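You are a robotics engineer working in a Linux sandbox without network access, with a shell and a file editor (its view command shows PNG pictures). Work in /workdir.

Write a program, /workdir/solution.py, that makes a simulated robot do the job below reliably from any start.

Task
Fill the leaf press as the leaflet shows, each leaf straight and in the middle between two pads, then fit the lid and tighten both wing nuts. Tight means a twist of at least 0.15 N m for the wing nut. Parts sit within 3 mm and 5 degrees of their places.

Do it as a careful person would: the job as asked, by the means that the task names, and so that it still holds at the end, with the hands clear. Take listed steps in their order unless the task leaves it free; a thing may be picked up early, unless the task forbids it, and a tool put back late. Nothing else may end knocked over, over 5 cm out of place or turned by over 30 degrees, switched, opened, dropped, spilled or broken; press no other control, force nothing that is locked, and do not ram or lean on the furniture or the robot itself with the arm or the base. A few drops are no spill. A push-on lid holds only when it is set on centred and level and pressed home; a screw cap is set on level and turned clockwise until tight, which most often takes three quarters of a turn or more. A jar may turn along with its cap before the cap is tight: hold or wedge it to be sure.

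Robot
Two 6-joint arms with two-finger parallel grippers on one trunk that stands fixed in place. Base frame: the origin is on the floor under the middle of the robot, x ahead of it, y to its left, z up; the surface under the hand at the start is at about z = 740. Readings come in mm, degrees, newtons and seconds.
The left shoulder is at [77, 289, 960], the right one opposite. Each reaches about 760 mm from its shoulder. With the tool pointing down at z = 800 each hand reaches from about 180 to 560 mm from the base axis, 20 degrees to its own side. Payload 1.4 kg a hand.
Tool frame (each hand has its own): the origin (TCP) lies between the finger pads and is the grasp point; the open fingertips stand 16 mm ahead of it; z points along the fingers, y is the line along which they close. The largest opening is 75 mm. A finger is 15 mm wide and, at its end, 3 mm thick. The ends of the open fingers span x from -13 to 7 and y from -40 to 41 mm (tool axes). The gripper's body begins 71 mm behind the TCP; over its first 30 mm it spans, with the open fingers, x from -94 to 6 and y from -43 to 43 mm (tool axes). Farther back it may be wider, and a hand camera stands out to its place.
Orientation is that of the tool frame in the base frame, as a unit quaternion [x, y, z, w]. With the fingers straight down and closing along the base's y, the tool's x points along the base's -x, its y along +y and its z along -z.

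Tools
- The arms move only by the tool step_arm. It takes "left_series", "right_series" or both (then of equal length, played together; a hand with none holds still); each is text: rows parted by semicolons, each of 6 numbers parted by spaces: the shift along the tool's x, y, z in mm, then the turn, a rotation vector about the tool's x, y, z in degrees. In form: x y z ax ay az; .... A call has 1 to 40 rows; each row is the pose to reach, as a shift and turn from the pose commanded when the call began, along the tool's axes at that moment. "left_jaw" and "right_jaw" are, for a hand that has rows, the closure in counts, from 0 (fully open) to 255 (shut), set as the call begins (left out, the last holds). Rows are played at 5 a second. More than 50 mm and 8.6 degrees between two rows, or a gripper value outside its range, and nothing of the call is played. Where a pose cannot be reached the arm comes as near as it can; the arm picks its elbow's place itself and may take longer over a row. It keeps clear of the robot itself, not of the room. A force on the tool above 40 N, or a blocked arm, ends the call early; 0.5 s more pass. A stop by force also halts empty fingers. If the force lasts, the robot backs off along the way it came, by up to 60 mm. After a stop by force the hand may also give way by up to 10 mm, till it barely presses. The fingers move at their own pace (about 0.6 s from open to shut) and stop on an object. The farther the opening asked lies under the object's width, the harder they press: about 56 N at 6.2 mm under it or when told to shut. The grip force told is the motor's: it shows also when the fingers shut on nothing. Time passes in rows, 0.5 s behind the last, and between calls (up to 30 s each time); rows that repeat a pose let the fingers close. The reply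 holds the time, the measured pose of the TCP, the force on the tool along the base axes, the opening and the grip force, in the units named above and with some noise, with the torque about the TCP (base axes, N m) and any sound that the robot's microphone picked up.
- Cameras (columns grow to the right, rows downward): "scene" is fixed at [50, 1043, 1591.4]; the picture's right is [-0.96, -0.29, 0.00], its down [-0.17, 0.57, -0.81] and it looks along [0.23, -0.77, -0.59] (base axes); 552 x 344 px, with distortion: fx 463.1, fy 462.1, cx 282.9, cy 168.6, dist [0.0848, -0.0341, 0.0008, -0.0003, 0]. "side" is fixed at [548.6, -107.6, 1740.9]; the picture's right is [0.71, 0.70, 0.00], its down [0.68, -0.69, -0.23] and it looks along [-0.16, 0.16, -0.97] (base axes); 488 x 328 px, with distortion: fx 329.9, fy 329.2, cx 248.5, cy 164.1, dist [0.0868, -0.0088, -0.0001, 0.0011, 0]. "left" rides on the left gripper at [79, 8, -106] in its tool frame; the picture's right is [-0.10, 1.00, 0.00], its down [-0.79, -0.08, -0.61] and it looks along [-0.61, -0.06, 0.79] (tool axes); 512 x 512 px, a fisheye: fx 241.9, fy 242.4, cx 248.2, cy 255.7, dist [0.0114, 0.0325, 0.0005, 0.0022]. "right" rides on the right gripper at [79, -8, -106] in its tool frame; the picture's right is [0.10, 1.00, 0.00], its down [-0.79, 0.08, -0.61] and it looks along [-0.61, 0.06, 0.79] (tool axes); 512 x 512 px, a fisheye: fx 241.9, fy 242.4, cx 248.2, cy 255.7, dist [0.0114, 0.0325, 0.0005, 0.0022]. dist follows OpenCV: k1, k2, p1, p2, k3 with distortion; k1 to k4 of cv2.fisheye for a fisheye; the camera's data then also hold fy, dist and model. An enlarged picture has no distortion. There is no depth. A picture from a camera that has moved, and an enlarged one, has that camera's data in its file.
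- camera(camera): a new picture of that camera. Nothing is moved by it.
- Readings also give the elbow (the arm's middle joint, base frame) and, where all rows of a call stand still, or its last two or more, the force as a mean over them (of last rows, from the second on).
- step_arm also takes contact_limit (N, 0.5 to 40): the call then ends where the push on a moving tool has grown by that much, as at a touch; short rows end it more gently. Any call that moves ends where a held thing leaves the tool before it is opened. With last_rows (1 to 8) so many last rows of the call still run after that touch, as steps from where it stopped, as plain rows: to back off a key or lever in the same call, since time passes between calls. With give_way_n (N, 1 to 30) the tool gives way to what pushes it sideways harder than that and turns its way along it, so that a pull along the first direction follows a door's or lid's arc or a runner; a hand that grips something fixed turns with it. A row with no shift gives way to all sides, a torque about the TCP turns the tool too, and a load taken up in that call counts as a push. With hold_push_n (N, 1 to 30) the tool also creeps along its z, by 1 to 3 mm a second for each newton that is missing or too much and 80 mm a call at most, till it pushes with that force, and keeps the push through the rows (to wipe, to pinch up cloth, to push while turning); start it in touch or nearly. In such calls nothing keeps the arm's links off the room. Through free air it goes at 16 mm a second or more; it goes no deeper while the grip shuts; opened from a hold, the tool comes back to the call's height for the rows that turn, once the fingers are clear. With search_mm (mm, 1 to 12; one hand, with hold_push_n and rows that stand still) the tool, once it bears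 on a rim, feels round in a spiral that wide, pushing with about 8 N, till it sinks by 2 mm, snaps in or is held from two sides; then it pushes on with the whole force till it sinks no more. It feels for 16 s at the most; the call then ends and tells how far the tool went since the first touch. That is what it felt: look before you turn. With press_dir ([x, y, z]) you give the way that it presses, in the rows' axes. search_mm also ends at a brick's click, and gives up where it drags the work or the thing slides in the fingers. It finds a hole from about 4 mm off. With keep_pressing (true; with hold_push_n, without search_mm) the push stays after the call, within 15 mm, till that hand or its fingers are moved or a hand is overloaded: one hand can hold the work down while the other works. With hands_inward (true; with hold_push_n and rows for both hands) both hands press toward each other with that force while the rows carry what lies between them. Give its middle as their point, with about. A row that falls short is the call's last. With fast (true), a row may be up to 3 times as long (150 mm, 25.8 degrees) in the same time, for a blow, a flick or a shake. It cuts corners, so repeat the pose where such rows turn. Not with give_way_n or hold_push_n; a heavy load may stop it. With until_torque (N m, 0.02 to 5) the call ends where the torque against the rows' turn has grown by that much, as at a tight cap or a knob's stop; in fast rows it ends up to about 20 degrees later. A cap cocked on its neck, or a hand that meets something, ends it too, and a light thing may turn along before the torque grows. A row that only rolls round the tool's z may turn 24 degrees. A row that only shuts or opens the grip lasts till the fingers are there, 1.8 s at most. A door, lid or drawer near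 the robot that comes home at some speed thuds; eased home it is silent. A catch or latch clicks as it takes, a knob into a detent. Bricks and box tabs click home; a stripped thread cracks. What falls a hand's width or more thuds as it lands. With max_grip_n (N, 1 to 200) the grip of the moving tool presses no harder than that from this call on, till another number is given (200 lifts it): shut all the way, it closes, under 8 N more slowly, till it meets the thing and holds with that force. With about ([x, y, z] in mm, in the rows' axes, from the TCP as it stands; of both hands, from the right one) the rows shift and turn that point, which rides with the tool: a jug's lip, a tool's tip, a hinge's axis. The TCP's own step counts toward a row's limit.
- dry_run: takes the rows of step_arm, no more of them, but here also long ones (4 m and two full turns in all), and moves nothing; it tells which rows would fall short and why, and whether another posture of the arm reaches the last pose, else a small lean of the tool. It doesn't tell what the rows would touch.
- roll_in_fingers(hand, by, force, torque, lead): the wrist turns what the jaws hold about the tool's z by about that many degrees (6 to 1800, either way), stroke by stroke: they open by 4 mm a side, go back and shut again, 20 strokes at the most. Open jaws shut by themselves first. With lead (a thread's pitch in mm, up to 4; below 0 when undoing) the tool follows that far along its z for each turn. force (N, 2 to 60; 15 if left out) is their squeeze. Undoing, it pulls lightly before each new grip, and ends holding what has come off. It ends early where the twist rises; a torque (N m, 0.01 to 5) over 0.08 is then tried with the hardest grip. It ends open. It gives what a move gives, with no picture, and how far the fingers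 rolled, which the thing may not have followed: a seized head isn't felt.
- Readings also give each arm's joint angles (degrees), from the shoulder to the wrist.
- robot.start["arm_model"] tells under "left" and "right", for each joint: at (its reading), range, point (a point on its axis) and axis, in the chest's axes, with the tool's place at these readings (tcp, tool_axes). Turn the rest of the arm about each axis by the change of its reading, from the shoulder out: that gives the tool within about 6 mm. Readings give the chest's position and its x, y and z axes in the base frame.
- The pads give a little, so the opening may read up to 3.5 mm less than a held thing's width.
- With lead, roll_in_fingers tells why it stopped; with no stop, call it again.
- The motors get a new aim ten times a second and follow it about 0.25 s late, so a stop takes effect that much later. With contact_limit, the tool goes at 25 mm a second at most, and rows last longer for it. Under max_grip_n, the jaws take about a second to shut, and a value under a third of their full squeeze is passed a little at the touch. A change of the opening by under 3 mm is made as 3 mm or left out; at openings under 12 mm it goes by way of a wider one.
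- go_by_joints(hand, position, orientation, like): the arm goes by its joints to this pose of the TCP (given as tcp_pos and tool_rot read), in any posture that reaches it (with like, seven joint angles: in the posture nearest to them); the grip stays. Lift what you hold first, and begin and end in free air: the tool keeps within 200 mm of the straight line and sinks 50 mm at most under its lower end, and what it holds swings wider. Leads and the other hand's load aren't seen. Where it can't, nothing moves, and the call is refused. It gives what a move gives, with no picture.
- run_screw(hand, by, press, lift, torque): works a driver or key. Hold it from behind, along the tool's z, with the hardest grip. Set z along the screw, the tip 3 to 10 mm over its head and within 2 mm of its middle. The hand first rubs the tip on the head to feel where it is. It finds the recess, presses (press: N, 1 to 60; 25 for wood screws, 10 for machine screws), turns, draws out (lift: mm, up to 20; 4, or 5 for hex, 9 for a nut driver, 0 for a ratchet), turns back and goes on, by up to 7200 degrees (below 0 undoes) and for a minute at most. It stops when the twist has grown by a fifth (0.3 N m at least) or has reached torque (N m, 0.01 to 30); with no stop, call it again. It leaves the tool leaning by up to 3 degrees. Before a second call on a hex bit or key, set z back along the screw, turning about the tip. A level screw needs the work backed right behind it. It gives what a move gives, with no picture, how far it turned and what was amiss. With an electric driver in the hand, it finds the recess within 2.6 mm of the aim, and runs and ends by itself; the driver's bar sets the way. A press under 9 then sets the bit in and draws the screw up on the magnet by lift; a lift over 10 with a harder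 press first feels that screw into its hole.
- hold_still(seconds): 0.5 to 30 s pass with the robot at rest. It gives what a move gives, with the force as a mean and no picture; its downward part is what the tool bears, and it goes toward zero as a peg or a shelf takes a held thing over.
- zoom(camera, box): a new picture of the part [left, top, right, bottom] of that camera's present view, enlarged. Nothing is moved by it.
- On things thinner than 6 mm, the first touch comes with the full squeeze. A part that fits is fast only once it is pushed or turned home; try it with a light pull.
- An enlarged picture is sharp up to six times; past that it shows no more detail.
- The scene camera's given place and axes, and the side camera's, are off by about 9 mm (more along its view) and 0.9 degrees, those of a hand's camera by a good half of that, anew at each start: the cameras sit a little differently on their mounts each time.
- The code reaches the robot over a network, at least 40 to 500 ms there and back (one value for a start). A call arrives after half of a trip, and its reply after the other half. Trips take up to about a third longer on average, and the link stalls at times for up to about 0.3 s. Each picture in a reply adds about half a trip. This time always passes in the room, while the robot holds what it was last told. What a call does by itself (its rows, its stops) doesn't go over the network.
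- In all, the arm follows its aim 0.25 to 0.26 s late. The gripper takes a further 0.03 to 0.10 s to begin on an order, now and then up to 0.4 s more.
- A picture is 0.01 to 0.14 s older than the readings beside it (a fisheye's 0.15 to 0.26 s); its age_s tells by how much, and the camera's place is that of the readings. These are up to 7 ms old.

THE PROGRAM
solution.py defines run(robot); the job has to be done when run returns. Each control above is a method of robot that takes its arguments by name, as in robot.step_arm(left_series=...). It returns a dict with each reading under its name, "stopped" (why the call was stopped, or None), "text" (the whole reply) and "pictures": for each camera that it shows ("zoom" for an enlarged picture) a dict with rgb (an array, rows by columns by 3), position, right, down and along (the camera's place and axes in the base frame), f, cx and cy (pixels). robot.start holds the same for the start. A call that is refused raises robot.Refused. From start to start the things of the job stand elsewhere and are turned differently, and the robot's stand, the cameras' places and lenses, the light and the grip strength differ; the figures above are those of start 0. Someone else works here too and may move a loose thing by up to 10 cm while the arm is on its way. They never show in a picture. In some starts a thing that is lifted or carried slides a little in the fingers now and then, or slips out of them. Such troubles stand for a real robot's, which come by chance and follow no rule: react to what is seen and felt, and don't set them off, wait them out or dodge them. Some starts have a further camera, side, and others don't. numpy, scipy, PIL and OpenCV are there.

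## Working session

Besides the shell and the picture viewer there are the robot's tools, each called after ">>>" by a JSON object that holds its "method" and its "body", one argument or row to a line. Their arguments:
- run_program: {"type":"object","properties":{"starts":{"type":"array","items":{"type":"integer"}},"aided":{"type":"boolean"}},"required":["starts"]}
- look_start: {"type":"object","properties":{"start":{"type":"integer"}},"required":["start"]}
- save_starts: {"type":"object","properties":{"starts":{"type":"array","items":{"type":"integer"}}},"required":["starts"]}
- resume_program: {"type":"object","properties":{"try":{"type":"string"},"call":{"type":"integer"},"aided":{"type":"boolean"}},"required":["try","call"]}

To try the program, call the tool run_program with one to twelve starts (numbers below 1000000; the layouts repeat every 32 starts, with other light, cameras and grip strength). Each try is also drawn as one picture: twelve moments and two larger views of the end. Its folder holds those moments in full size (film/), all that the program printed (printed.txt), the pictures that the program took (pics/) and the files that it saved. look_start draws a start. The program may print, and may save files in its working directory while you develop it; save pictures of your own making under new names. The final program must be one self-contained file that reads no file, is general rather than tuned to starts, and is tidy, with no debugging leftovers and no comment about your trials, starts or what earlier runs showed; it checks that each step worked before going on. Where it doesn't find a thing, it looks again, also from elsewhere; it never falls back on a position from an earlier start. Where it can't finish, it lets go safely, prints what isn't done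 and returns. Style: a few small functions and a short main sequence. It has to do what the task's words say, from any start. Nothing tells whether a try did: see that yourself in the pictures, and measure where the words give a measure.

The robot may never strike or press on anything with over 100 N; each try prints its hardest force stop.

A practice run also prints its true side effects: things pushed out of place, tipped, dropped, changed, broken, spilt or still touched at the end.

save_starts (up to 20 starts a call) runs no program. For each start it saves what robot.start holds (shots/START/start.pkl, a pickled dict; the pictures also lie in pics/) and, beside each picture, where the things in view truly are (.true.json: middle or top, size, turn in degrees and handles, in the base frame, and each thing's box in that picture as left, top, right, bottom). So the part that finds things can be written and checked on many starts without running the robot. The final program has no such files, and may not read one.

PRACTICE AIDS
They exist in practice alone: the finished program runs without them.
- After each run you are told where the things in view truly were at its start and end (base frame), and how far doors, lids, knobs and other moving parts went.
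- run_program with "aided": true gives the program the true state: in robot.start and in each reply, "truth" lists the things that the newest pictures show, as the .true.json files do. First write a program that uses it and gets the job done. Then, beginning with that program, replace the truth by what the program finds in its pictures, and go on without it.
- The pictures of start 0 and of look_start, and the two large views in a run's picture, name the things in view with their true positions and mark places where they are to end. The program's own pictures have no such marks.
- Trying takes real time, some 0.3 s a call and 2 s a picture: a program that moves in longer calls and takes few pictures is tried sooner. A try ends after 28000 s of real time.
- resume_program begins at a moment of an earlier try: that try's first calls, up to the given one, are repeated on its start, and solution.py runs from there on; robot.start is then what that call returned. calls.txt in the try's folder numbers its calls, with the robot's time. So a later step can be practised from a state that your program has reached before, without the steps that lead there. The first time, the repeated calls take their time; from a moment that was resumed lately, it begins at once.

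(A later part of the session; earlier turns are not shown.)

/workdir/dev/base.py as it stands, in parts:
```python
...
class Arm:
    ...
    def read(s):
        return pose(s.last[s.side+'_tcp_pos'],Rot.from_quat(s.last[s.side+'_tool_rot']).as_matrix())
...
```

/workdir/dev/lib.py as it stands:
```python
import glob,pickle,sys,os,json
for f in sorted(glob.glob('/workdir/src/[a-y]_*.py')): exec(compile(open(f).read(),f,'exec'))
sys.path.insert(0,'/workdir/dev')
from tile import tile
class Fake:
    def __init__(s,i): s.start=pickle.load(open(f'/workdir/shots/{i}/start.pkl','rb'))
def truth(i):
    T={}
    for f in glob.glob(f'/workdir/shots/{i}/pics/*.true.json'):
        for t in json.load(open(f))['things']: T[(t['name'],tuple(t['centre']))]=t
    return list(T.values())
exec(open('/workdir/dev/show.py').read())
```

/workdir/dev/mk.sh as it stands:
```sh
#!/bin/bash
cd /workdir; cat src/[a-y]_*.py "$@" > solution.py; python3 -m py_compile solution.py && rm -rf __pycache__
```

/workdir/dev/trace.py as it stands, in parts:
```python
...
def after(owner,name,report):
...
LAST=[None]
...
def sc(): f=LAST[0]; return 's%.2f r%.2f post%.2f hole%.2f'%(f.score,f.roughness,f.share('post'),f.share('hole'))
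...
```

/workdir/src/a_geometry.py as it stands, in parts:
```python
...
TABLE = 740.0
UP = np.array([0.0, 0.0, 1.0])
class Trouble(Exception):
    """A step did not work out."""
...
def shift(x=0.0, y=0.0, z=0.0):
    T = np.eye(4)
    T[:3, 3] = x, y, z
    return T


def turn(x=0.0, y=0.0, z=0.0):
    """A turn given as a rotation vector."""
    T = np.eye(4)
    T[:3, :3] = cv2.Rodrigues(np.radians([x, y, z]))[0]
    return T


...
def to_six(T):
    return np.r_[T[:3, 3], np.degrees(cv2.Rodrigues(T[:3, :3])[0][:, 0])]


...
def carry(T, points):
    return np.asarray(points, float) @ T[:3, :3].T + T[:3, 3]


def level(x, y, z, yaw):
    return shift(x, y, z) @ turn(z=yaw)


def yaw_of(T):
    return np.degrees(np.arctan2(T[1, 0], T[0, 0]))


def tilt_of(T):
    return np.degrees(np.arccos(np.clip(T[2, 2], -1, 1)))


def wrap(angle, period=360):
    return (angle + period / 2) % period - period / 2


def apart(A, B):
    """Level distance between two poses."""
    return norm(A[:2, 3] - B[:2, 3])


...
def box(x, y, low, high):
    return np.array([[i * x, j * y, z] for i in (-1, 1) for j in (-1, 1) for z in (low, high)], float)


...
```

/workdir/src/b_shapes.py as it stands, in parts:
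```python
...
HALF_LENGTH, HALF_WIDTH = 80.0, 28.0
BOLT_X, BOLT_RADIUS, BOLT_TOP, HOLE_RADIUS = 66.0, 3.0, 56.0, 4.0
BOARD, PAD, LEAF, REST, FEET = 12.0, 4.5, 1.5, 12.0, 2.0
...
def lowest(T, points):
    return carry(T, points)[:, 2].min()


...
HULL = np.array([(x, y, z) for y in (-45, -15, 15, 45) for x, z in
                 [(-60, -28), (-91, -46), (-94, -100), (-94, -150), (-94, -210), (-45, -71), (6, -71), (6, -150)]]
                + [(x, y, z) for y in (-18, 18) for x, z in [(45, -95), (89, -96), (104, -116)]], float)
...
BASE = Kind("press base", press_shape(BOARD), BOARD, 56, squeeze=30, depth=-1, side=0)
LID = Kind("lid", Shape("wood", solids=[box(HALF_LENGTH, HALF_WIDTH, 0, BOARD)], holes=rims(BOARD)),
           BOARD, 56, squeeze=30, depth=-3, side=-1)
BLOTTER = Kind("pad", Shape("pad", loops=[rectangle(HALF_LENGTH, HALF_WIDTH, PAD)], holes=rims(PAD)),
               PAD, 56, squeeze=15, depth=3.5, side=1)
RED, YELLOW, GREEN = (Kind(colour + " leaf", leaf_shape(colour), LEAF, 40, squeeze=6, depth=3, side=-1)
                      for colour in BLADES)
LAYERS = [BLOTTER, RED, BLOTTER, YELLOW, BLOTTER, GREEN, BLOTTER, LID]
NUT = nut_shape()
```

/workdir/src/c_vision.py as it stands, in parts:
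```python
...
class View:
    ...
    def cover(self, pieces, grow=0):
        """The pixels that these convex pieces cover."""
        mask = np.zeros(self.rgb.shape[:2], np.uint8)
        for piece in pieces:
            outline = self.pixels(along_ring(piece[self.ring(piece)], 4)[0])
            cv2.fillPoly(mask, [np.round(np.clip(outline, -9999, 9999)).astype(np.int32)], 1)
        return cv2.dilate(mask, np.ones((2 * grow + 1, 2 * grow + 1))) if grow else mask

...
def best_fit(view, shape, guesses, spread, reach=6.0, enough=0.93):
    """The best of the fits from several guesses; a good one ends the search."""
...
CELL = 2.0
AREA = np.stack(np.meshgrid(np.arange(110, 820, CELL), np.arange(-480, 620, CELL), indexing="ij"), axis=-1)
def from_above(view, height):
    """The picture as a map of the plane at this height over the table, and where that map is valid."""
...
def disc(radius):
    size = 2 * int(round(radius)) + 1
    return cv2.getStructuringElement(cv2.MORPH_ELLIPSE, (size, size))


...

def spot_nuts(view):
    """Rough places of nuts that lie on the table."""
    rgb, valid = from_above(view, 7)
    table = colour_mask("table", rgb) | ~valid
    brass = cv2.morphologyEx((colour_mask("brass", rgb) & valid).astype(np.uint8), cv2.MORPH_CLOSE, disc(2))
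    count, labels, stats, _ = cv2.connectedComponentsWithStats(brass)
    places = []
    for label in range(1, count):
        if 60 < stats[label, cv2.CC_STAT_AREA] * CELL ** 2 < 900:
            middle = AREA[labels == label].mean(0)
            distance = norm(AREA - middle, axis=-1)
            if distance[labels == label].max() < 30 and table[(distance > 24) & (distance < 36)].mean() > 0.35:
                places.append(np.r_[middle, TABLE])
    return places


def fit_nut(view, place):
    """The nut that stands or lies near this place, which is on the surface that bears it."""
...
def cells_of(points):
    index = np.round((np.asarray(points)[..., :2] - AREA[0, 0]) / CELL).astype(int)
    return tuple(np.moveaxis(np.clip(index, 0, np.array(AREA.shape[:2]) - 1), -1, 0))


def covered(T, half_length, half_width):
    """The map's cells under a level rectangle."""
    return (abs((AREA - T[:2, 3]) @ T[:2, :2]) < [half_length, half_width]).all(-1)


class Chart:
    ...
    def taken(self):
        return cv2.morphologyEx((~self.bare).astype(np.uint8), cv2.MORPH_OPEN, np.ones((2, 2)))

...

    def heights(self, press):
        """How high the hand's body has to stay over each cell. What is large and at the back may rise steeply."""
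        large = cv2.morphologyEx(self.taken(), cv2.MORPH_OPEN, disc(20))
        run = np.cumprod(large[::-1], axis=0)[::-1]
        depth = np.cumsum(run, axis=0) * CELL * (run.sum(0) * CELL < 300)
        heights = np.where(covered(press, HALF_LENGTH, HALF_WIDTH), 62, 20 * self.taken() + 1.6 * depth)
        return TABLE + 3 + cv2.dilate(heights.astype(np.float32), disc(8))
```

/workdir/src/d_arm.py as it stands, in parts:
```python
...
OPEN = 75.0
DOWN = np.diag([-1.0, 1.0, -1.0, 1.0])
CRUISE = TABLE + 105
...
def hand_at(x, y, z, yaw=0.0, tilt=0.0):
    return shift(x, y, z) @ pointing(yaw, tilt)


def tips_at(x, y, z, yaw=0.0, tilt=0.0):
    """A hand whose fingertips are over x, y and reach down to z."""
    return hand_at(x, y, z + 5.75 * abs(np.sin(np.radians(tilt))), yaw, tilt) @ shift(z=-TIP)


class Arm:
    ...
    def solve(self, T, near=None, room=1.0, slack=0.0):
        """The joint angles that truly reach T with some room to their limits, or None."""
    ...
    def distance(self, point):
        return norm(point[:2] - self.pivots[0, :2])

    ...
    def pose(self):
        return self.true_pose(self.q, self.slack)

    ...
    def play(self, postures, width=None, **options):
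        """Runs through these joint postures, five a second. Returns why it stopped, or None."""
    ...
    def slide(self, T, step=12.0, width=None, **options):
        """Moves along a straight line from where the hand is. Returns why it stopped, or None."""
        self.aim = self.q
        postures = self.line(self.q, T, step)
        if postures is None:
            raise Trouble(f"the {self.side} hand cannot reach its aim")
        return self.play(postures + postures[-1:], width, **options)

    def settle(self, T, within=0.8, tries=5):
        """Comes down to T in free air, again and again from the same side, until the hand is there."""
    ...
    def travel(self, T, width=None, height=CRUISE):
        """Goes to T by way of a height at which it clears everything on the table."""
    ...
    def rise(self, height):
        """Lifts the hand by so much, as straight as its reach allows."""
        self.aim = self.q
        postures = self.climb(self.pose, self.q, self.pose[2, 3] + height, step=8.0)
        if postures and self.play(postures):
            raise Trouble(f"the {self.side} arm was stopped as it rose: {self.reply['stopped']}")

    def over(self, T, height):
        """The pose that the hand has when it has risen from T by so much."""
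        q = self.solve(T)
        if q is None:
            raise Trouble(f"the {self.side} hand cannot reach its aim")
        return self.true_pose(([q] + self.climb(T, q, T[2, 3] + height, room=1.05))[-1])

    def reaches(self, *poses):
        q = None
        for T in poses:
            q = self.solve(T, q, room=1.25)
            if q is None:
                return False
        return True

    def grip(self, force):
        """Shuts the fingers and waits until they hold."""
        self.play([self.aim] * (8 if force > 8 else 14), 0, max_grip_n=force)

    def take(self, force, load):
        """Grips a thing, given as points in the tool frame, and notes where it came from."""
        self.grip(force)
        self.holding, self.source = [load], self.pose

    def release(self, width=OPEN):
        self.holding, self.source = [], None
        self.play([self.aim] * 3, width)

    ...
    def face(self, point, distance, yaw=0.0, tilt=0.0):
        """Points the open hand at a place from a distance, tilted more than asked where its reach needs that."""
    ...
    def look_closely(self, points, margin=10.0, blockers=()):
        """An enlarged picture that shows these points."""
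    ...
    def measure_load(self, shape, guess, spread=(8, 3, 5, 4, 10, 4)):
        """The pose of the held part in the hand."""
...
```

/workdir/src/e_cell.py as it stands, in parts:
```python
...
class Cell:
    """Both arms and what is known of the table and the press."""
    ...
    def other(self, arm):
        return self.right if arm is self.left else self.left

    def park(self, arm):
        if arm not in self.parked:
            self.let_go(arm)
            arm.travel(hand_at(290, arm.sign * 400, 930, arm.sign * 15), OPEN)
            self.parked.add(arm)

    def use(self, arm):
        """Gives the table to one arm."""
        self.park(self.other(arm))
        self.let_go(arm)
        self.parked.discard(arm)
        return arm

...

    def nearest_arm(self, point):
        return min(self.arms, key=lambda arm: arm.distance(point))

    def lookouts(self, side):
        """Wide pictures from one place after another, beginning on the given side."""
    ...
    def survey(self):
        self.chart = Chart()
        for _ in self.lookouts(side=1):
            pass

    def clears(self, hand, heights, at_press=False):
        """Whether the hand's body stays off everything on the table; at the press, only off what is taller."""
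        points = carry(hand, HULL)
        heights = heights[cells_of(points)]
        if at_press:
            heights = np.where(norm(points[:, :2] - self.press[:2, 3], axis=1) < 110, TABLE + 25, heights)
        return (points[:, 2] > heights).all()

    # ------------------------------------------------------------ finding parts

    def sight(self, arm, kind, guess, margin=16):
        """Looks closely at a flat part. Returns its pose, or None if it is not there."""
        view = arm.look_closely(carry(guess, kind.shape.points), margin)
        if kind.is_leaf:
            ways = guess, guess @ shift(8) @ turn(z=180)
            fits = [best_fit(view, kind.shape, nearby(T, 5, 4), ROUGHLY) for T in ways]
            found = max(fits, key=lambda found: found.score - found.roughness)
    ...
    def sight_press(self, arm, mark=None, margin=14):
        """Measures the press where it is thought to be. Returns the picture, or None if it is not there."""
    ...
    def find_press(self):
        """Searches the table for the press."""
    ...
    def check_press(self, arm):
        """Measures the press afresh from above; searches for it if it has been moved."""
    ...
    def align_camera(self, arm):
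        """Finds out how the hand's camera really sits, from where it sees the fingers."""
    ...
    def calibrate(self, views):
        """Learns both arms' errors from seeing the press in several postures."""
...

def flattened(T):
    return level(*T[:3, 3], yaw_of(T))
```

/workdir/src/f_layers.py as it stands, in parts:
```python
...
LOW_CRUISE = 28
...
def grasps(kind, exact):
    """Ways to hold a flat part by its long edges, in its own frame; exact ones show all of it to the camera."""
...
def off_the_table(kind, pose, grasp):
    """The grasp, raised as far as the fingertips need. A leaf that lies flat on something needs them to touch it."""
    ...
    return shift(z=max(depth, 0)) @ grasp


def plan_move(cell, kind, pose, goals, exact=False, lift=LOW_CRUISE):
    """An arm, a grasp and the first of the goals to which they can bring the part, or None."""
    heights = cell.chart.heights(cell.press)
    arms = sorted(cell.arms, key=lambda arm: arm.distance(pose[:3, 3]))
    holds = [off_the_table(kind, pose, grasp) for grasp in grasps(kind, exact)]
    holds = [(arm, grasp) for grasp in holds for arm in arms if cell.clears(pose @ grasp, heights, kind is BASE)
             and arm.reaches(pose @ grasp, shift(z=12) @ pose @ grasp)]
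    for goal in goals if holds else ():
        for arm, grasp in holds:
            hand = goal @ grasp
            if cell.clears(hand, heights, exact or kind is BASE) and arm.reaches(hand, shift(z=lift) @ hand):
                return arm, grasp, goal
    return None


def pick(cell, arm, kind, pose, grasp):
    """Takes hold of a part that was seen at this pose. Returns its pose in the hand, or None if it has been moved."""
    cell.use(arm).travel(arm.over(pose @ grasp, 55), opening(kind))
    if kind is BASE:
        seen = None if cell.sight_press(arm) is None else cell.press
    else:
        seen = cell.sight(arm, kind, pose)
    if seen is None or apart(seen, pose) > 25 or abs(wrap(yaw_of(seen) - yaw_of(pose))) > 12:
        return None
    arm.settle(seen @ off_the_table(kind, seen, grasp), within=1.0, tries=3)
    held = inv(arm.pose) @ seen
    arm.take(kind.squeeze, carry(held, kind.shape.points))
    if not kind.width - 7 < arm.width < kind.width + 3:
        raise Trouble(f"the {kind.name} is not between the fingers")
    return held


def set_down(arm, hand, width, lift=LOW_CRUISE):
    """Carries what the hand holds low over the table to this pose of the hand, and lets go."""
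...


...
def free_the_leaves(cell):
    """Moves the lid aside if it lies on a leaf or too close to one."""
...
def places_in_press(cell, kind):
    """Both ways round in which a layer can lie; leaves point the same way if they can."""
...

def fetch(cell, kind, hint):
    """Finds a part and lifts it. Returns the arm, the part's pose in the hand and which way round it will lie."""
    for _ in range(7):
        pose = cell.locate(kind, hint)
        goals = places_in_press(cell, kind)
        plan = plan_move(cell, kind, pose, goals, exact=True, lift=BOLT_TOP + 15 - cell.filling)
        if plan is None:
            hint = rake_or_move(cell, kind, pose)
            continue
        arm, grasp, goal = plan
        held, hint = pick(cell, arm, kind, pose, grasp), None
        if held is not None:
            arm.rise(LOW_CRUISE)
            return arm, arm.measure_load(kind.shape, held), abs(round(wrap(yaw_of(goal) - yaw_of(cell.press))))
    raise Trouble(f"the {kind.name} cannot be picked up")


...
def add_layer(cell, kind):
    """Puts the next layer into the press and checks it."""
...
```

```bash
cd /workdir && python3 - <<'E'
s=open('src/e_cell.py').read()
old=s[s.index("    def clears(self, hand, heights, at_press=False):"):s.index("    # ------------------------------------------------------------ finding parts")]
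s=s.replace(old,'')
s=s.replace('''    def nearest_arm(self, point):
        return min(self.arms, key=lambda arm: arm.distance(point))
''','''    def by_distance(self, point):
        return sorted(self.arms, key=lambda arm: arm.distance(point))

    def nearest_arm(self, point):
        return self.by_distance(point)[0]
''')
s=s.replace('''def flattened(T):''','''def clears(hand, heights):
    """Whether the hand's body stays off everything on the table."""
    points = carry(hand, HULL)
    return (points[:, 2] > heights[cells_of(points)]).all()


def flattened(T):''')
open('src/e_cell.py','w').write(s)

s=open('src/c_vision.py').read()
old=s[s.index("    def heights(self, press):"):]
new='''    def heights(self, press=None):
        """How high the hand's body has to stay over each cell. What is large and at the back may rise steeply."""
        large = cv2.morphologyEx(self.taken(), cv2.MORPH_OPEN, disc(20))
        run = np.cumprod(large[::-1], axis=0)[::-1]
        heights = 18 * self.taken() + 1.6 * np.cumsum(run, axis=0) * CELL * (run.sum(0) * CELL < 300)
        if press is not None:
            heights[covered(press, HALF_LENGTH, HALF_WIDTH)] = BOLT_TOP + 12
        return TABLE + 3 + cv2.dilate(heights.astype(np.float32), disc(6))
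'''
s=s.replace(old,new)
s=s.replace('''def spot_nuts(view):
    """Rough places of nuts that lie on the table."""
    rgb, valid = from_above(view, 7)
''','''def spot_nuts(view, press):
    """Rough places of nuts that lie on the table."""
    view.blind |= view.cover([carry(press, box(HALF_LENGTH + 6, HALF_WIDTH, 0, BOLT_TOP + 22))], grow=2)
    rgb, valid = from_above(view, 7)
''')
open('src/c_vision.py','w').write(s)

s=open('src/f_layers.py').read()
old=s[s.index("def plan_move("):s.index("def pick(")]
new='''def plan_move(cell, kind, pose, goals, into_press=False):
    """An arm, a grasp and the first of the goals to which they can bring the part, or None."""
    here = cell.chart.heights(None if kind is BASE else cell.press)
    there = cell.chart.heights() if into_press else here
    lift = shift(z=BOLT_TOP + 12 - cell.filling if into_press else LOW_CRUISE)
    holds = [off_the_table(kind, pose, grasp) for grasp in grasps(kind, into_press)]
    holds = [(arm, grasp) for grasp in holds for arm in cell.by_distance(pose[:3, 3])
             if clears(pose @ grasp, here) and arm.reaches(pose @ grasp, shift(z=12) @ pose @ grasp)]
    for goal in goals if holds else ():
        for arm, grasp in holds:
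            if clears(goal @ grasp, there) and arm.reaches(goal @ grasp, lift @ goal @ grasp):
                return arm, grasp, goal
    return None


'''
s=s.replace(old,new)
s=s.replace("cell.clears(","clears(").replace("sorted(cell.arms, key=lambda arm: arm.distance(pose[:3, 3]))","cell.by_distance(pose[:3, 3])")
s=s.replace('''        goals = places_in_press(cell, kind)
        plan = plan_move(cell, kind, pose, goals, exact=True, lift=BOLT_TOP + 15 - cell.filling)
''','''        plan = plan_move(cell, kind, pose, places_in_press(cell, kind), into_press=True)
''')
open('src/f_layers.py','w').write(s)
E
cat > src/g_nuts.py <<'E'


# ---------------------------------------------------------------- where the press stands

FULL = BOARD + sum(kind.thickness for kind in LAYERS)
HUB_GRIP = 2.8
"""How far above a nut's underside the fingertips hold its hub."""


def bolt_tip(press, arm):
    """The tip of the bolt that is on this arm's side."""
    return carry(press, [np.sign(press[1, 0]) * arm.sign * BOLT_X, 0, BOLT_TOP])


def steadying_hand(cell, press, arm, heights):
    """How this arm can hold its own end of the lid, leaning away from the other end, or None."""
    end = press @ turn(z=90 + 90 * np.sign(press[1, 0]) * arm.sign)
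    for tilt in (55, 51, 47):
        hand = end @ tips_at(-BOLT_X + 3, 0, FULL - BOARD + 2.5, 0, tilt)
        if clears(hand, heights) and arm.reaches(hand, shift(z=40) @ hand):
            return hand
    return None


def suits_nuts(cell, press, heights):
    """Whether each arm can turn the nut on its side while the other holds the press."""
    for arm in cell.arms:
        tip = bolt_tip(press, arm)
        turning = [tips_at(*tip + 14 * UP, arm.bearing(tip) + yaw) for yaw in (100, 45, 0, -45, -90)]
        if abs(press[1, 0]) < 0.6 or not arm.reaches(*turning) or steadying_hand(cell, press, arm, heights) is None:
            return False
    return True


def suits_layers(cell, press):
    return all(arm.distance(press[:3, 3]) < 490 for arm in cell.arms)


def press_places(cell, for_nuts):
    """Bare places for the press, the best first. It is best across the table and between the arms."""
    places = cell.chart.places(HALF_LENGTH, HALF_WIDTH, range(0, 180, 10))
    ends = BOLT_X * np.c_[np.cos(np.radians(places[:, 2])), np.sin(np.radians(places[:, 2]))]
    bolts, middles = ([norm(places[:, :2] + share * arm.sign * ends - arm.pivots[0, :2], axis=1) for arm in cell.arms]
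                      for share in (1, 0))
    common = 0.05 * norm(places[:, :2] - cell.press[:2, 3], axis=1) - 3 * np.minimum(places[:, 3], 30)
    common += np.maximum(np.max(middles, axis=0) - 440, 0) + np.maximum(270 - places[:, 0], 0)
    across = np.maximum(abs(np.array(bolts) - 350) - 70, 0).sum(0) + np.maximum(abs(places[:, 2] - 90) - 15, 0)
    heights = cell.chart.heights()
    best = [level(x, y, TABLE + FEET, yaw) for x, y, yaw, _ in places[np.argsort(common + across)[:40]]]
    best = [T for T in best if suits_nuts(cell, T, heights) and (for_nuts or suits_layers(cell, T))][:8]
    if not for_nuts:
        best += [level(x, y, TABLE + FEET, yaw) for x, y, yaw, _ in places[np.argsort(common)[:8]]]
    return best


def place_press(cell, for_nuts):
    """Moves the press, if need be, to where both arms can work on it."""
    for _ in range(4):
        cell.survey()
        if suits_nuts(cell, cell.press, cell.chart.heights()) and (for_nuts or suits_layers(cell, cell.press)):
            return
        places = press_places(cell, for_nuts)
        goals = [T @ turn(z=flip) for T in places for flip in (0, 180)]
        plan = plan_move(cell, BASE, cell.press, goals)
        if plan is None:
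            break
        arm, grasp, goal = plan
        held = pick(cell, arm, BASE, cell.press, grasp)
        if held is not None:
            set_down(arm, shift(z=0.5) @ goal @ inv(held), OPEN)
            cell.press = goal
        cell.check_press(arm)
        if apart(cell.press, goal) < 8:
            return
    raise Trouble("the press cannot be brought within reach of both hands")


# ---------------------------------------------------------------- loose nuts

def sight_nut(arm, place, margin=25):
    """Looks closely at a nut that may be at this place on the table. Returns its pose or None."""
    found = fit_nut(arm.look_closely(place + box(20, 20, 0, 20), margin), place)
    return found.pose if found.score > 0.75 else None


def middle_of(nut):
    """The place on the table under a nut."""
    return np.r_[carry(nut, [0, 0, 10])[:2], TABLE]


def locate_nut(cell, hint):
    if hint is not None:
        arm = cell.use(cell.nearest_arm(hint))
        arm.face(hint, 110)
        nut = sight_nut(arm, hint, margin=35)
        if nut is not None:
            return nut
    for side in (0, 1):
        for arm, view in cell.lookouts(side):
            for place in spot_nuts(view, cell.press):
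                nut = sight_nut(arm, place)
                if nut is not None:
                    return nut
    raise Trouble("no loose wing nut is to be seen")


def is_upright(nut):
    return tilt_of(nut) < 20


def nut_hand(nut, heading, tilt):
    """The hand that takes a loose nut, with the lowest corner of its fingertips beside the nut's middle."""
    x, y, _ = carry(nut, [0, 0, 13])
    z = lowest(nut, NUT.points) + (HUB_GRIP if is_upright(nut) else 0.6)
    ahead = 5.75 * np.cos(np.radians(tilt)) * np.clip(tilt / 30, -1, 1)
    return level(x, y, z, heading) @ tips_at(ahead, 0, 0, 0, tilt)


def can_take(arm, hand, heights):
    return clears(hand, heights) and arm.reaches(hand, shift(z=10) @ hand)


def hub_grasp(nut, arms, heights):
    """One of these arms and the heading with which it can take a standing nut from straight above, or None."""
    for arm, flip in product(arms, (0, 180)) if is_upright(nut) else ():
        if can_take(arm, nut_hand(nut, yaw_of(nut) + flip, 0), heights):
            return arm, yaw_of(nut) + flip
    return None


def uprighting_grasps(nut):
    """Heading and tilt of a hand that holds a lying nut by its wing tips, and the tilt that stands it up."""
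    top = np.degrees(np.arctan2(nut[1, 2], nut[0, 2]))
    return [] if is_upright(nut) else [(top + 180, 47, -40), (top + 180, 47, -37), (top, -30, 56), (top, -30, 53)]


def plain_grasps(nut):
    """The same for a hand that only carries a nut."""
    return [(yaw_of(nut) + skew + quarter, tilt, tilt)
            for skew in (0, -22, 22, 45) for tilt in (0, 20, 35, 47) for quarter in (0, 180, 90, 270)]


def plan_restaging(cell, nut, turners):
    """An arm, a grasp and a place for the nut from which it is nearer to being taken by its hub."""
    heights = cell.chart.heights(cell.press)
    places = cell.chart.places(15, 15, [0], cell.press)
    reach = np.min([abs(norm(places[:, :2] - arm.pivots[0, :2], axis=1) - 380) for arm in turners], axis=0)
    places = places[np.argsort(np.maximum(reach, 50) - 3 * np.minimum(places[:, 3], 30))][:400, :2]
    places = places[np.sort(np.unique(places // 40, axis=0, return_index=True)[1])]
    for (heading, tilt, put_tilt), arm in product(uprighting_grasps(nut) + plain_grasps(nut), cell.arms):
        hand = nut_hand(nut, heading, tilt)
        if not can_take(arm, hand, heights):
            continue
        for place, yaw in product(places, (0, -40, 40, -75, 75, -100, 100)):
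            put = hand_at(*place, TABLE, arm.bearing(place) + yaw, put_tilt)
            put = shift(z=TABLE + 0.8 - lowest(put @ inv(hand) @ nut, NUT.points)) @ put
            then = put @ inv(hand) @ nut
            if tilt != put_tilt:
                then = level(*then[:2, 3], TABLE, yaw_of(then))
            if can_take(arm, put, heights) and is_handy(cell, then, turners, heights):
                return arm, (heading, tilt), put
    raise Trouble("a wing nut lies where it cannot be taken")


def is_handy(cell, nut, turners, heights):
    if is_upright(nut):
        return hub_grasp(nut, turners, heights) is not None
    return any(can_take(arm, nut_hand(nut, heading, tilt), heights)
               for (heading, tilt, _), arm in product(uprighting_grasps(nut)[:1], cell.arms))


def grip_nut(cell, arm, nut, heading, tilt, width):
    """Takes a nut that was seen at this pose. Returns its pose in the hand, or None if it has been moved."""
    cell.use(arm).travel(arm.over(nut_hand(nut, heading, tilt), 40), width)
    seen = sight_nut(arm, middle_of(nut))
    if seen is None or is_upright(seen) != is_upright(nut):
        return None
    turned = wrap(yaw_of(seen) - yaw_of(nut), 180 if is_upright(nut) else 360)
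    if norm(middle_of(seen) - middle_of(nut)) > 18 or abs(turned) > 10:
        return None
    arm.settle(nut_hand(seen, heading + turned, tilt), within=0.8, tries=3)
    held = inv(arm.pose) @ seen
    arm.take(30, carry(held, NUT.points))
    arm.rise(30)
    if arm.width < 4:
        raise Trouble("the wing nut is not between the fingers")
    return held


def fetch_nut(cell, turners):
    """Takes a nut upright by its hub with one of these arms. Returns that arm and the nut's pose in its hand."""
    hint = None
    for _ in range(9):
        nut = locate_nut(cell, hint)
        direct, hint = hub_grasp(nut, turners, cell.chart.heights(cell.press)), middle_of(nut)
        if direct is not None:
            arm, heading = direct
            held = grip_nut(cell, arm, nut, heading, 0, width=32)
            if held is not None:
                return arm, arm.measure_load(NUT, held, spread=(3, 1, 3, 4, 8, 4))
        else:
            arm, (heading, tilt), put = plan_restaging(cell, nut, turners)
            held = grip_nut(cell, arm, nut, heading, tilt, width=54)
            if held is not None:
                arm.travel(arm.over(put, 12))
                arm.settle(put, within=1.2, tries=2)
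                arm.release(arm.width + 16)
                arm.rise(40)
                hint = middle_of(put @ held)
    raise Trouble("no wing nut can be taken by its hub")


# ---------------------------------------------------------------- nuts on the bolts

def steady(cell, arm):
    """Holds the press by this arm's end of the lid."""
    if cell.steadying is arm:
        return
    heights = cell.chart.heights()
    for _ in range(3):
        hand = steadying_hand(cell, cell.press, arm, heights)
        if hand is None:
            break
        grasp = inv(cell.press) @ hand
        cell.use(arm).travel(shift(z=40) @ hand, OPEN, height=CRUISE + 20)
        if cell.sight_press(arm) is None:
            cell.find_press()
            continue
        arm.settle(cell.press @ grasp, within=1.0, tries=3)
        arm.grip(35)
        if abs(arm.width - 55) < 4:
            cell.steadying = arm
            cell.parked.discard(cell.other(arm))
            return
        arm.release()
        arm.rise(40)
    raise Trouble("the press cannot be held")


def turn_about(arm, point, degrees, sink, step=7.0, **options):
    """Turns the hand about the upright line through a point. Returns why it stopped, or None."""
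    start, q, postures = arm.pose, arm.q, []
    for share in np.linspace(0, 1, int(abs(degrees) / step) + 2)[1:]:
        q = arm.solve(shift(*point) @ level(0, 0, -sink * share, degrees * share) @ shift(*-point) @ start, q, 0.3)
        if q is None:
            raise Trouble(f"the {arm.side} hand cannot turn the nut")
        postures.append(q)
    arm.aim = arm.q
    return arm.play(postures + postures[-1:], **options)


def start_nut(cell, arm, held):
    """Sets the nut in the hand on this arm's bolt and gives it a first half turn."""
    def hand(height):
        tip = bolt_tip(cell.press, arm)
        yaw = arm.bearing(tip) + 90 + wrap(yaw_of(DOWN @ held), 180) - yaw_of(DOWN @ held) * 0
        flip = 180 * (abs(yaw_of(DOWN @ held)) > 90)
        return level(*tip + height * UP, arm.bearing(tip) + 90 + flip) @ inv(held)

    steady(cell, cell.other(arm))
    arm.travel(hand(16))
    if cell.sight_press(arm) is None:
        raise Trouble("the press cannot be measured")
    held = arm.measure_load(NUT, held, spread=(3, 1, 3, 4, 8, 4))
    arm.settle(hand(2), within=0.5)
    arm.slide(hand(-3.5), step=1.5)
    turn_about(arm, bolt_tip(cell.press, arm), -180, sink=1.5)
    arm.release(54)


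def sight_nut_on_bolt(cell, arm, guess):
    """The nut's pose on this arm's bolt, or None."""
    view = arm.look_closely(carry(guess, NUT.points), margin=12)
    guesses = [guess @ level(0, 0, z, yaw) for z in (0, -4, 4) for yaw in (0, 25, -25, 50, -50, 75, -75)]
    found = best_fit(view, NUT, guesses, (4, 4, 4, 2, 2, 25), reach=4, enough=0.95)
    return flattened(found.pose) if found.score > 0.75 and tilt_of(found.pose) < 6 else None


def stroke(cell, arm, nut, slow):
    """Grips the nut's hub and turns it by up to half a turn. Returns its pose and whether the twist stopped it."""
    bearing = arm.bearing(nut[:3, 3])
    start = wrap(yaw_of(nut) - bearing - 15, 180) + 15
    hand = tips_at(*nut[:3, 3] + HUB_GRIP * UP, bearing + start)
    swing = start - wrap(yaw_of(arm.pose @ DOWN) - bearing)
    if abs(swing) > 5:
        turn_about(arm, nut[:3, 3], swing, sink=arm.pose[2, 3] - hand[2, 3])
    nut = sight_nut_on_bolt(cell, arm, nut)
    if nut is None:
        raise Trouble("the wing nut is not on its bolt")
    start = wrap(yaw_of(nut) - bearing - 15, 180) + 15
    hand = tips_at(*nut[:3, 3] + HUB_GRIP * UP, bearing + start)
    arm.settle(hand, within=1.0, tries=2)
    arm.grip(45)
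    held = inv(arm.pose) @ nut
    stopped = turn_about(arm, nut[:3, 3], -90 - start, sink=(90 + start) / 360, step=4.6 if slow else 7, until_torque=0.3)
    nut = flattened(arm.pose @ held)
    arm.release(54)
    return nut, stopped
E
cat > src/z_main.py <<'E'


def run(robot):
    cell = Cell(robot)
    for arm in cell.arms:
        cell.align_camera(arm)
    cell.find_press()
    cell.calibrate(4)
    place_press(cell, for_nuts=False)
    cell.calibrate(6)
    free_the_leaves(cell)
    for kind in LAYERS:
        add_layer(cell, kind)
    place_press(cell, for_nuts=True)
    for arm in cell.arms:
        cell.park(arm)
E
cat >> dev/trace.py <<'E'
G=globals()
after(G,'plan_move',lambda r,c,kind,pose,goals,*a,**k:f'{kind.name} {P(pose)} '+('NONE' if r is None else f'{r[0].side} at{r[1][0,3]:.0f} tilt{np.degrees(np.arctan2(r[1][0,2],-r[1][2,2])):.0f} -> {P(r[2])}'))
after(G,'pick',lambda r,c,arm,kind,*a:f'{kind.name} '+('MOVED' if r is None else f'w{arm.width}'))
after(G,'rake',lambda r,c,kind,pose:f'{kind.name} {P(pose)} -> {P(r)}')
after(G,'misplaced',lambda r,c,arm,kind,flip:f'{kind.name} {"OK" if r is None else "BAD"} {to_six(inv(c.press@turn(z=flip)@shift(z=c.filling))@LAST[0].pose)} {sc()}')
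for n in ('thread_on','lay_leaf','look_past_load','place_press','fetch','steady','start_nut','fetch_nut','empty_hands'): after(G,n,lambda r,*a,**k:None)
after(G,'sight_nut',lambda r,arm,p,*a,**k:f'{arm.side} {p[:2]} -> {P(r)}')
after(G,'sight_nut_on_bolt',lambda r,c,arm,g:f'{arm.side} {None if r is None else to_six(inv(g)@r)} z{(LAST[0].pose[2,3]-c.press[2,3]):.1f} {sc()}')
after(G,'grip_nut',lambda r,c,arm,nut,h,t,*a,**k:f'{arm.side} rel{wrap(h-yaw_of(nut)):.0f} tilt{t} '+('MOVED' if r is None else f'w{arm.width}'))
after(G,'plan_restaging',lambda r,*a:f'{r[0].side} {r[1]} put {P(r[2])}')
after(G,'turn_about',lambda r,arm,p,deg,*a,**k:f'{arm.side} {deg:.0f} F{arm.force} M{arm.moment} w{arm.width}' if deg<0 else None)
E
dev/mk.sh dev/trace.py src/z_main.py
cat > dev/t_plan.py <<'E'
exec(open('/workdir/dev/lib.py').read())
import time
def parts(i):
    out={}
    for t in truth(i): out.setdefault(t['name'],[]).append(t)
    return out
def pose_of(t,th): return level(t['centre'][0],t['centre'][1],t['centre'][2]-th/2,t['yaw'])
def synth(i,loose=True):
    p=parts(i); c=Cell(Fake(i)); b=p['press base'][0]; c.press=level(*b['centre'][:2],742,b['yaw'])
    ext=[]
    bare=np.ones(AREA.shape[:2],bool); xs=[];ys=[]
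    for n,hl,hw,keep in (('blotting pad',80,28,loose),('press lid',80,28,loose),('red oak leaf',50,20,loose),('yellow beech leaf',50,20,loose),('green salal leaf',50,20,loose),('pad rest',31,160,1),('leaf rest',31,160,1),('wing nut',22,14,1),('press base',80,28,0)):
        for t in p.get(n,[]):
            m=covered(pose_of(t,0),hl+2,hw+2); xs+= [AREA[m][:,0].min(),AREA[m][:,0].max()]; ys.append(AREA[m][:,1].max())
            if keep: bare&=~m
    bare&=(AREA[...,0]>min(xs)-30)&(AREA[...,1]<max(ys)+30)&(AREA[...,1]>-300)&~((AREA[...,0]>max(xs)+25)&(abs(AREA[...,1]-100)<300))
    c.chart.bare=bare
    return c,p
def P(T): return '(%.0f %.0f y%.0f)'%(*T[:2,3],yaw_of(T))
if __name__=='__main__':
  for i in map(int,sys.argv[1:]):
    t0=time.time(); c,p=synth(i); s=f'{i} {P(c.press)} '
    if not (suits_nuts(c,c.press,c.chart.heights()) and suits_layers(c,c.press)):
        pl=plan_move(c,BASE,c.press,[T@turn(z=f) for T in press_places(c,False) for f in (0,180)])
        if pl: c.press=pl[2]; s+=f'->{P(c.press)}{pl[0].side[0]} '
        else: s+='NOMOVE '
    s+='reach%d '%max(a.distance(c.press[:3,3]) for a in c.arms)
    for n,k in (('blotting pad',BLOTTER),('red oak leaf',RED),('yellow beech leaf',YELLOW),('green salal leaf',GREEN),('press lid',LID)):
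        for t in sorted(p.get(n,[]),key=lambda t:t['centre'][0]):
            T=pose_of(t,k.thickness); pl=plan_move(c,k,T,places_in_press(c,k),True)
            s+=k.name[0]+(':'+pl[0].side[0].upper() if pl else ':-%d'%c.nearest_arm(T[:3,3]).distance(T[:3,3]))+' '
    c2,_=synth(i,False); c2.press=c.press
    if not suits_nuts(c2,c2.press,c2.chart.heights()):
        pl=plan_move(c2,BASE,c2.press,[T@turn(z=f) for T in press_places(c2,True) for f in (0,180)])
        s+=f'2nd->{P(pl[2])}' if pl else 'NO2ND'
    print(s,'%.0fs'%(time.time()-t0),flush=True)
E
(python3 dev/t_plan.py $(seq 0 15) > /tmp/a.txt 2>&1 & python3 dev/t_plan.py $(seq 16 31) > /tmp/b.txt 2>&1; wait); cat /tmp/a.txt /tmp/b.txt
```

```text
0 (344 53 y-7) ->(290 90 y80)r reach452 p:L p:L p:L p:-566 r:L y:L g:L l:R  3s
1 (381 120 y149) ->(300 90 y90)r reach457 p:L p:L p:L p:L r:L y:R g:L l:R  3s
2 (387 -18 y107) reach456 p:L p:L p:L p:-560 r:R y:R g:R l:R  1s
3 (447 158 y-157) ->(320 -110 y90)l reach485 p:L p:L p:L p:-548 r:L y:L g:R l:-562  3s
4 (470 -49 y-144) ->(380 0 y90)l reach438 p:L p:L p:L p:-577 r:R y:R g:R l:-577  3s
5 (437 189 y-1) ->(330 80 y90)r reach466 p:L p:L p:L p:L r:R y:R g:R l:-594  3s
6 (400 161 y-55) ->(320 90 y90)l reach468 p:L p:L p:L p:L r:R y:R g:L l:-600  3s
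7 (363 153 y63) ->(330 50 y90)l reach442 p:L p:L p:L p:-553 r:R y:R g:R l:-584  3s
8 (447 99 y-32) ->(380 0 y-90)l reach438 p:L p:L p:L p:-603 r:R y:R g:R l:-636  3s
9 (373 223 y144) ->(280 130 y70)l reach482 p:L p:L p:L p:L r:L y:L g:L l:L  3s
10 (306 40 y106) reach419 p:L p:L p:L p:L r:R y:R g:R l:R  1s
11 (368 188 y175) ->(310 60 y80)l reach438 p:L p:L p:L p:L r:R y:R g:R l:R  3s
12 (378 108 y-46) ->(300 70 y90)r reach441 p:L p:L p:L p:L r:R y:R g:L l:R  3s
13 (389 152 y-31) ->(370 90 y0)l reach498 p:L p:L p:L p:-597 r:L y:L g:L l:L 2nd->(320 120 y90) 4s
14 (414 61 y145) ->(320 80 y90)r reach460 p:L p:L p:L p:-536 r:L y:R g:L l:R  3s
15 (390 187 y-4) ->(300 110 y70)l reach474 p:L p:L p:L p:L r:R y:R g:L l:L  3s
16 (486 24 y86) ->(370 10 y90)l reach438 p:L p:L p:L p:-554 r:R y:R g:R l:-545  3s
17 (491 176 y9) ->(370 30 y90)r reach452 p:L p:L p:L p:-608 r:R y:R g:R l:-616  3s
18 (402 14 y-179) ->(350 50 y60)l reach454 p:L p:L p:L p:L r:L y:R g:L l:R  2s
19 (342 132 y97) ->(290 120 y70)l reach478 p:L p:L p:L p:L r:L y:L g:L l:R  3s
20 (344 140 y-168) ->(300 110 y80)l reach475 p:L p:L p:L p:L r:L y:R g:L l:R  3s
21 (310 99 y20) ->(290 70 y80)r reach435 p:L p:L p:L p:L r:R y:R g:R l:R  3s
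22 (475 155 y22) ->(330 80 y90)r reach466 p:L p:L p:L p:-541 r:R y:R g:L l:-559  3s
23 (389 118 y5) ->(290 70 y90)r reach435 p:L p:L p:L p:L r:R y:R g:L l:R  3s
24 (452 165 y-163) ->(310 120 y90)l reach488 p:L p:L p:L p:-577 r:L y:R g:L l:-600  3s
25 (393 52 y-67) reach484 p:L p:L p:L p:-608 r:R y:R g:R l:-586  2s
26 (395 164 y-141) ->(320 60 y90)l reach444 p:L p:L p:L p:L r:R y:R g:L l:-589  3s
27 (352 237 y157) ->(290 120 y70)l reach478 p:L p:L p:L p:L r:L y:L g:L l:L  3s
28 (357 120 y61) ->(310 90 y90)l reach463 p:L p:L p:L p:L r:R y:R g:L l:-577  3s
29 (404 21 y-107) reach470 p:L p:L p:L p:-579 r:R y:R g:R l:-643  2s
30 (388 34 y-109) reach468 p:L p:L p:L p:L r:R y:R g:R l:-534  1s
31 (381 172 y131) ->(300 110 y80)l reach474 p:L p:L p:L p:L r:R y:R g:L l:-591  3s
```

>>> {"method": "run_program", "body": {
  "starts": [10,0]
}}

```text
start 10: the program crashed; ended at 742 s after 443 calls; force stops 0; side effects: none; picture: runs/017_start10/film.png
truly, at the start (base frame, mm): press base middle [306.0, 40.0, 769.0], turned 106.0 degrees; blotting pad middle [298.0, 308.0, 754.0], turned -92.0 degrees; red oak leaf middle [367.0, -123.0, 753.0], turned -82.0 degrees; blotting pad middle [383.0, 305.0, 754.0], turned -92.0 degrees; yellow beech leaf middle [452.0, -112.0, 753.0], turned -82.0 degrees; blotting pad middle [468.0, 303.0, 754.0], turned -92.0 degrees; green salal leaf middle [283.0, -134.0, 753.0], turned -82.0 degrees; blotting pad middle [553.0, 301.0, 754.0], turned -92.0 degrees; press lid middle [555.0, -132.0, 758.0], turned -77.0 degrees; wing nut middle [462.0, 102.0, 750.0], turned -86.0 degrees; wing nut middle [563.0, 61.0, 746.0], turned -174.0 degrees; leaf rest middle [409.0, -117.0, 746.0], turned -82.0 degrees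; oak tray middle [375.0, 590.0, 751.0], turned -90.0 degrees; pad rest middle [425.0, 304.0, 746.0], turned -92.0 degrees; twin vase middle [557.0, 600.0, 789.0], turned -90.0 degrees; blue t-shirt middle [498.0, -569.0, 742.0], its own corners (two of the hem, then the upper outer ends) [[246.0, -436.0, 742.0], [292.0, -766.0, 742.0], [647.0, -803.0, 743.0], [577.0, -303.0, 743.0]], the middle of its top edge [699.0, -541.0, 742.0], 100% lying open
truly, at the end (base frame, mm): press base middle [309.0, 47.0, 769.0], turned 100.0 degrees; blotting pad middle [309.0, 48.0, 756.0], turned -80.0 degrees; red oak leaf middle [308.0, 47.0, 760.0], turned 97.0 degrees; blotting pad middle [346.0, 56.0, 756.0], turned -80.0 degrees; yellow beech leaf middle [452.0, -112.0, 753.0], turned -82.0 degrees; blotting pad middle [531.0, 303.0, 754.0], turned -91.0 degrees; green salal leaf middle [283.0, -134.0, 753.0], turned -82.0 degrees; blotting pad middle [589.0, 300.0, 753.0], turned -92.0 degrees; press lid middle [555.0, -132.0, 758.0], turned -77.0 degrees; wing nut middle [462.0, 102.0, 750.0], turned -86.0 degrees; wing nut middle [563.0, 61.0, 746.0], turned -174.0 degrees; pad rest middle [425.0, 304.0, 746.0], turned -92.0 degrees; leaf press leaflet middle [737.0, 141.0, 873.0], turned -96.0 degrees; twin vase middle [557.0, 600.0, 789.0], turned -90.0 degrees; blue t-shirt middle [498.0, -569.0, 742.0], its own corners (two of the hem, then the upper outer ends) [[246.0, -436.0, 742.0], [292.0, -766.0, 742.0], [647.0, -803.0, 743.0], [577.0, -303.0, 743.0]], the middle of its top edge [699.0, -541.0, 742.0], 100% lying open; oak tray middle [375.0, 590.0, 751.0], turned -90.0 degrees
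r0.05 post0.00 hole0.96
[646 p158] plan_move pad (454.7 300.6 753.4 y87.3 t0.0) left at0 tilt0 -> (306.7 49.5 766.5 y100.2 t0.0)
[651 p159] sight left pad (454.7 300.6 753.4 y87.3 t0.0) -> None s0.98 r0.07 post0.00 hole0.96
[651 p159] pick pad MOVED
[656 p161] sight left pad (456.0 300.0 748.0 y90.0 t0.0) -> (455.1 300.7 753.0 y87.4 t0.0) s0.96 r0.08 post0.00 hole0.92
[656 p161] plan_move pad (455.1 300.7 753.0 y87.4 t0.0) left at0 tilt0 -> (306.7 49.5 766.5 y100.2 t0.0)
[660 p162] sight left pad (455.1 300.7 753.0 y87.4 t0.0) -> None s0.94 r0.11 post0.00 hole0.88
[660 p162] pick pad MOVED
[665 p164] sight left pad (456.0 300.0 748.0 y90.0 t0.0) -> (455.0 300.8 753.1 y87.4 t0.0) s0.97 r0.07 post0.00 hole0.92
[665 p164] plan_move pad (455.0 300.8 753.1 y87.4 t0.0) left at0 tilt0 -> (306.7 49.5 766.5 y100.2 t0.0)
[670 p165] sight left pad (455.0 300.8 753.1 y87.4 t0.0) -> (454.9 302.6 745.8 y87.6 t0.0) s0.94 r0.11 post0.00 hole0.88
[685 p165] TROUBLE in pick : the pad is not between the fingers
Trying the pad again: the pad is not between the fingers.
[693 p167] sight left pad (484.0 298.0 748.0 y90.0 t0.0) -> (480.5 300.3 753.3 y87.6 t0.0) s0.94 r0.10 post0.00 hole0.96
[693 p167] plan_move pad (480.5 300.3 753.3 y87.6 t0.0) left at0 tilt0 -> (306.7 49.5 766.5 y100.2 t0.0)
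[698 p168] sight left pad (480.5 300.3 753.3 y87.6 t0.0) -> (480.3 302.6 743.5 y87.9 t0.0) s0.99 r0.08 post0.00 hole1.00
[713 p168] TROUBLE in pick : the pad is not between the fingers
Trying the pad again: the pad is not between the fingers.
[721 p170] sight left pad (504.0 298.0 748.0 y84.0 t0.0) -> (500.2 299.8 752.7 y87.7 t0.0) s0.96 r0.08 post0.00 hole0.92
[721 p170] plan_move pad (500.2 299.8 752.7 y87.7 t0.0) left at0 tilt0 -> (306.7 49.5 766.5 y100.2 t0.0)
[726 p171] sight left pad (500.2 299.8 752.7 y87.7 t0.0) -> (501.1 302.6 741.6 y87.9 t0.0) s0.95 r0.10 post0.00 hole1.00
[738 p171] TROUBLE in pick : the pad is not between the fingers
Trying the pad again: the pad is not between the fingers.
Traceback (most recent call last):
  File "solution.py", line 1713, in run
    add_layer(cell, kind)
    ~~~~~~~~~^^^^^^^^^^^^
  File "solution.py", line 1347, in add_layer
    raise Trouble(f"the {kind.name} is not in the press")
<run_path>.Trouble: the pad is not in the press

start 0: the program crashed; ended at 118 s after 57 calls; force stops 0; side effects: none; picture: runs/017_start0/film.png
truly, at the start (base frame, mm): press base middle [344.0, 53.0, 769.0], turned -7.0 degrees; blotting pad middle [379.0, 247.0, 754.0], turned -76.0 degrees; red oak leaf middle [353.0, -104.0, 753.0], turned -108.0 degrees; blotting pad middle [461.0, 268.0, 754.0], turned -76.0 degrees; yellow beech leaf middle [433.0, -130.0, 753.0], turned -108.0 degrees; blotting pad middle [544.0, 289.0, 754.0], turned -76.0 degrees; green salal leaf middle [272.0, -77.0, 753.0], turned -108.0 degrees; blotting pad middle [626.0, 310.0, 754.0], turned -76.0 degrees; press lid middle [514.0, -156.0, 758.0], turned -108.0 degrees; wing nut middle [418.0, 127.0, 750.0], turned -93.0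 degrees; wing nut middle [477.0, 35.0, 746.0], turned -25.0 degrees; leaf rest middle [393.0, -117.0, 746.0], turned -108.0 degrees; pad rest middle [502.0, 279.0, 746.0], turned -76.0 degrees; leaf press leaflet middle [741.0, -59.0, 873.0], turned -99.0 degrees
truly, at the end (base frame, mm): press base middle [316.0, 67.0, 769.0], turned -49.0 degrees; blotting pad middle [379.0, 247.0, 754.0], turned -76.0 degrees; red oak leaf middle [353.0, -104.0, 753.0], turned -108.0 degrees; blotting pad middle [461.0, 268.0, 754.0], turned -76.0 degrees; yellow beech leaf middle [433.0, -130.0, 753.0], turned -108.0 degrees; blotting pad middle [544.0, 289.0, 754.0], turned -76.0 degrees; green salal leaf middle [272.0, -77.0, 753.0], turned -108.0 degrees; blotting pad middle [626.0, 310.0, 754.0], turned -76.0 degrees; press lid middle [514.0, -156.0, 758.0], turned -108.0 degrees; wing nut middle [418.0, 127.0, 750.0], turned -93.0 degrees; wing nut middle [477.0, 35.0, 746.0], turned -25.0 degrees; leaf rest middle [393.0, -117.0, 746.0], turned -108.0 degrees; pad rest middle [502.0, 279.0, 746.0], turned -76.0 degrees; blue t-shirt middle [498.0, -569.0, 742.0], its own corners (two of the hem, then the upper outer ends) [[246.0, -436.0, 742.0], [292.0, -766.0, 742.0], [647.0, -803.0, 743.0], [577.0, -303.0, 743.0]], the middle of its top edge [699.0, -541.0, 742.0], 100% lying open; leaf press leaflet middle [741.0, -59.0, 873.0], turned -99.0 degrees
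 48.1 743.7 y177.0 t1.0) s0.97 r0.10 post0.93 hole0.00
[33 p8] sight_press left (336.5 52.9 742.3 y173.3 t0.0) raw(334.1 53.5 742.8 y173.7 t0.4) s0.96 r0.11 post0.92 hole0.00
[38 p9] sight_press left (335.0 53.4 742.1 y172.8 t0.0) raw(335.7 53.9 742.2 y173.5 t0.5) s0.95 r0.13 post0.89 hole0.00
[42 p10] sight_press left (334.4 53.3 741.8 y172.6 t0.0) raw(333.4 53.4 741.8 y172.5 t0.5) s0.95 r0.12 post0.90 hole0.00
[51 p11] sight_press right (339.3 56.7 742.0 y173.5 t0.0) raw(342.4 40.0 739.7 y168.7 t2.6) s0.94 r0.16 post0.90 hole0.00
[55 p12] sight_press right (342.5 59.3 742.0 y174.3 t0.0) raw(339.9 56.0 742.5 y173.6 t1.1) s0.98 r0.11 post0.94 hole0.00
[60 p13] sight_press right (343.0 59.9 741.8 y174.4 t0.0) raw(340.8 59.8 740.5 y174.3 t0.6) s0.94 r0.16 post0.87 hole0.00
[63 p14] sight_press right (344.1 61.1 742.0 y174.8 t0.0) raw(343.0 58.4 742.5 y174.9 t0.8) s0.97 r0.10 post0.96 hole0.00
[92 p21] plan_move press base (344.1 61.1 742.0 y174.8 t0.0) left at0 tilt0 -> (300.0 80.0 742.0 y90.0 t0.0)
[101 p22] sight_press left (343.6 60.2 742.2 y174.6 t0.0) raw(343.6 60.4 742.8 y174.6 t0.3) s0.94 r0.12 post0.92 hole0.00
[113 p22] pick press base w55.6
[118 p22] note left STOP stopped in row 10 (left hand): the held thing left the tool; the commanded pose is now the measured one
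[118 p22] TROUBLE in place_press : the left arm was stopped on its way: stopped in row 10 (left hand): the held thing left the tool; the commanded pose is now the measured one
Traceback (most recent call last):
  File "solution.py", line 1709, in run
    place_press(cell, for_nuts=False)
    ~~~~~~~~~~~^^^^^^^^^^^^^^^^^^^^^^
  File "solution.py", line 1666, in g
    try: r=f(*a,**k)
           ~^^^^^^^^
  File "solution.py", line 1428, in place_press
    set_down(arm, shift(z=0.5) @ goal @ inv(held), OPEN)
    ~~~~~~~~^^^^^^^^^^^^^^^^^^^^^^^^^^^^^^^^^^^^^^^^^^^^
  File "solution.py", line 1170, in set_down
    arm.travel(hand, height=hand[2, 3] + lift)
    ~~~~~~~~~~^^^^^^^^^^^^^^^^^^^^^^^^^^^^^^^^
  File "solution.py", line 766, in travel
    raise Trouble(f"the {self.side} arm was stopped on its way: {stopped}")
<run_path>.Trouble: the left arm was stopped on its way: stopped in row 10 (left hand): the held thing left the tool; the commanded pose is now the measured one
```

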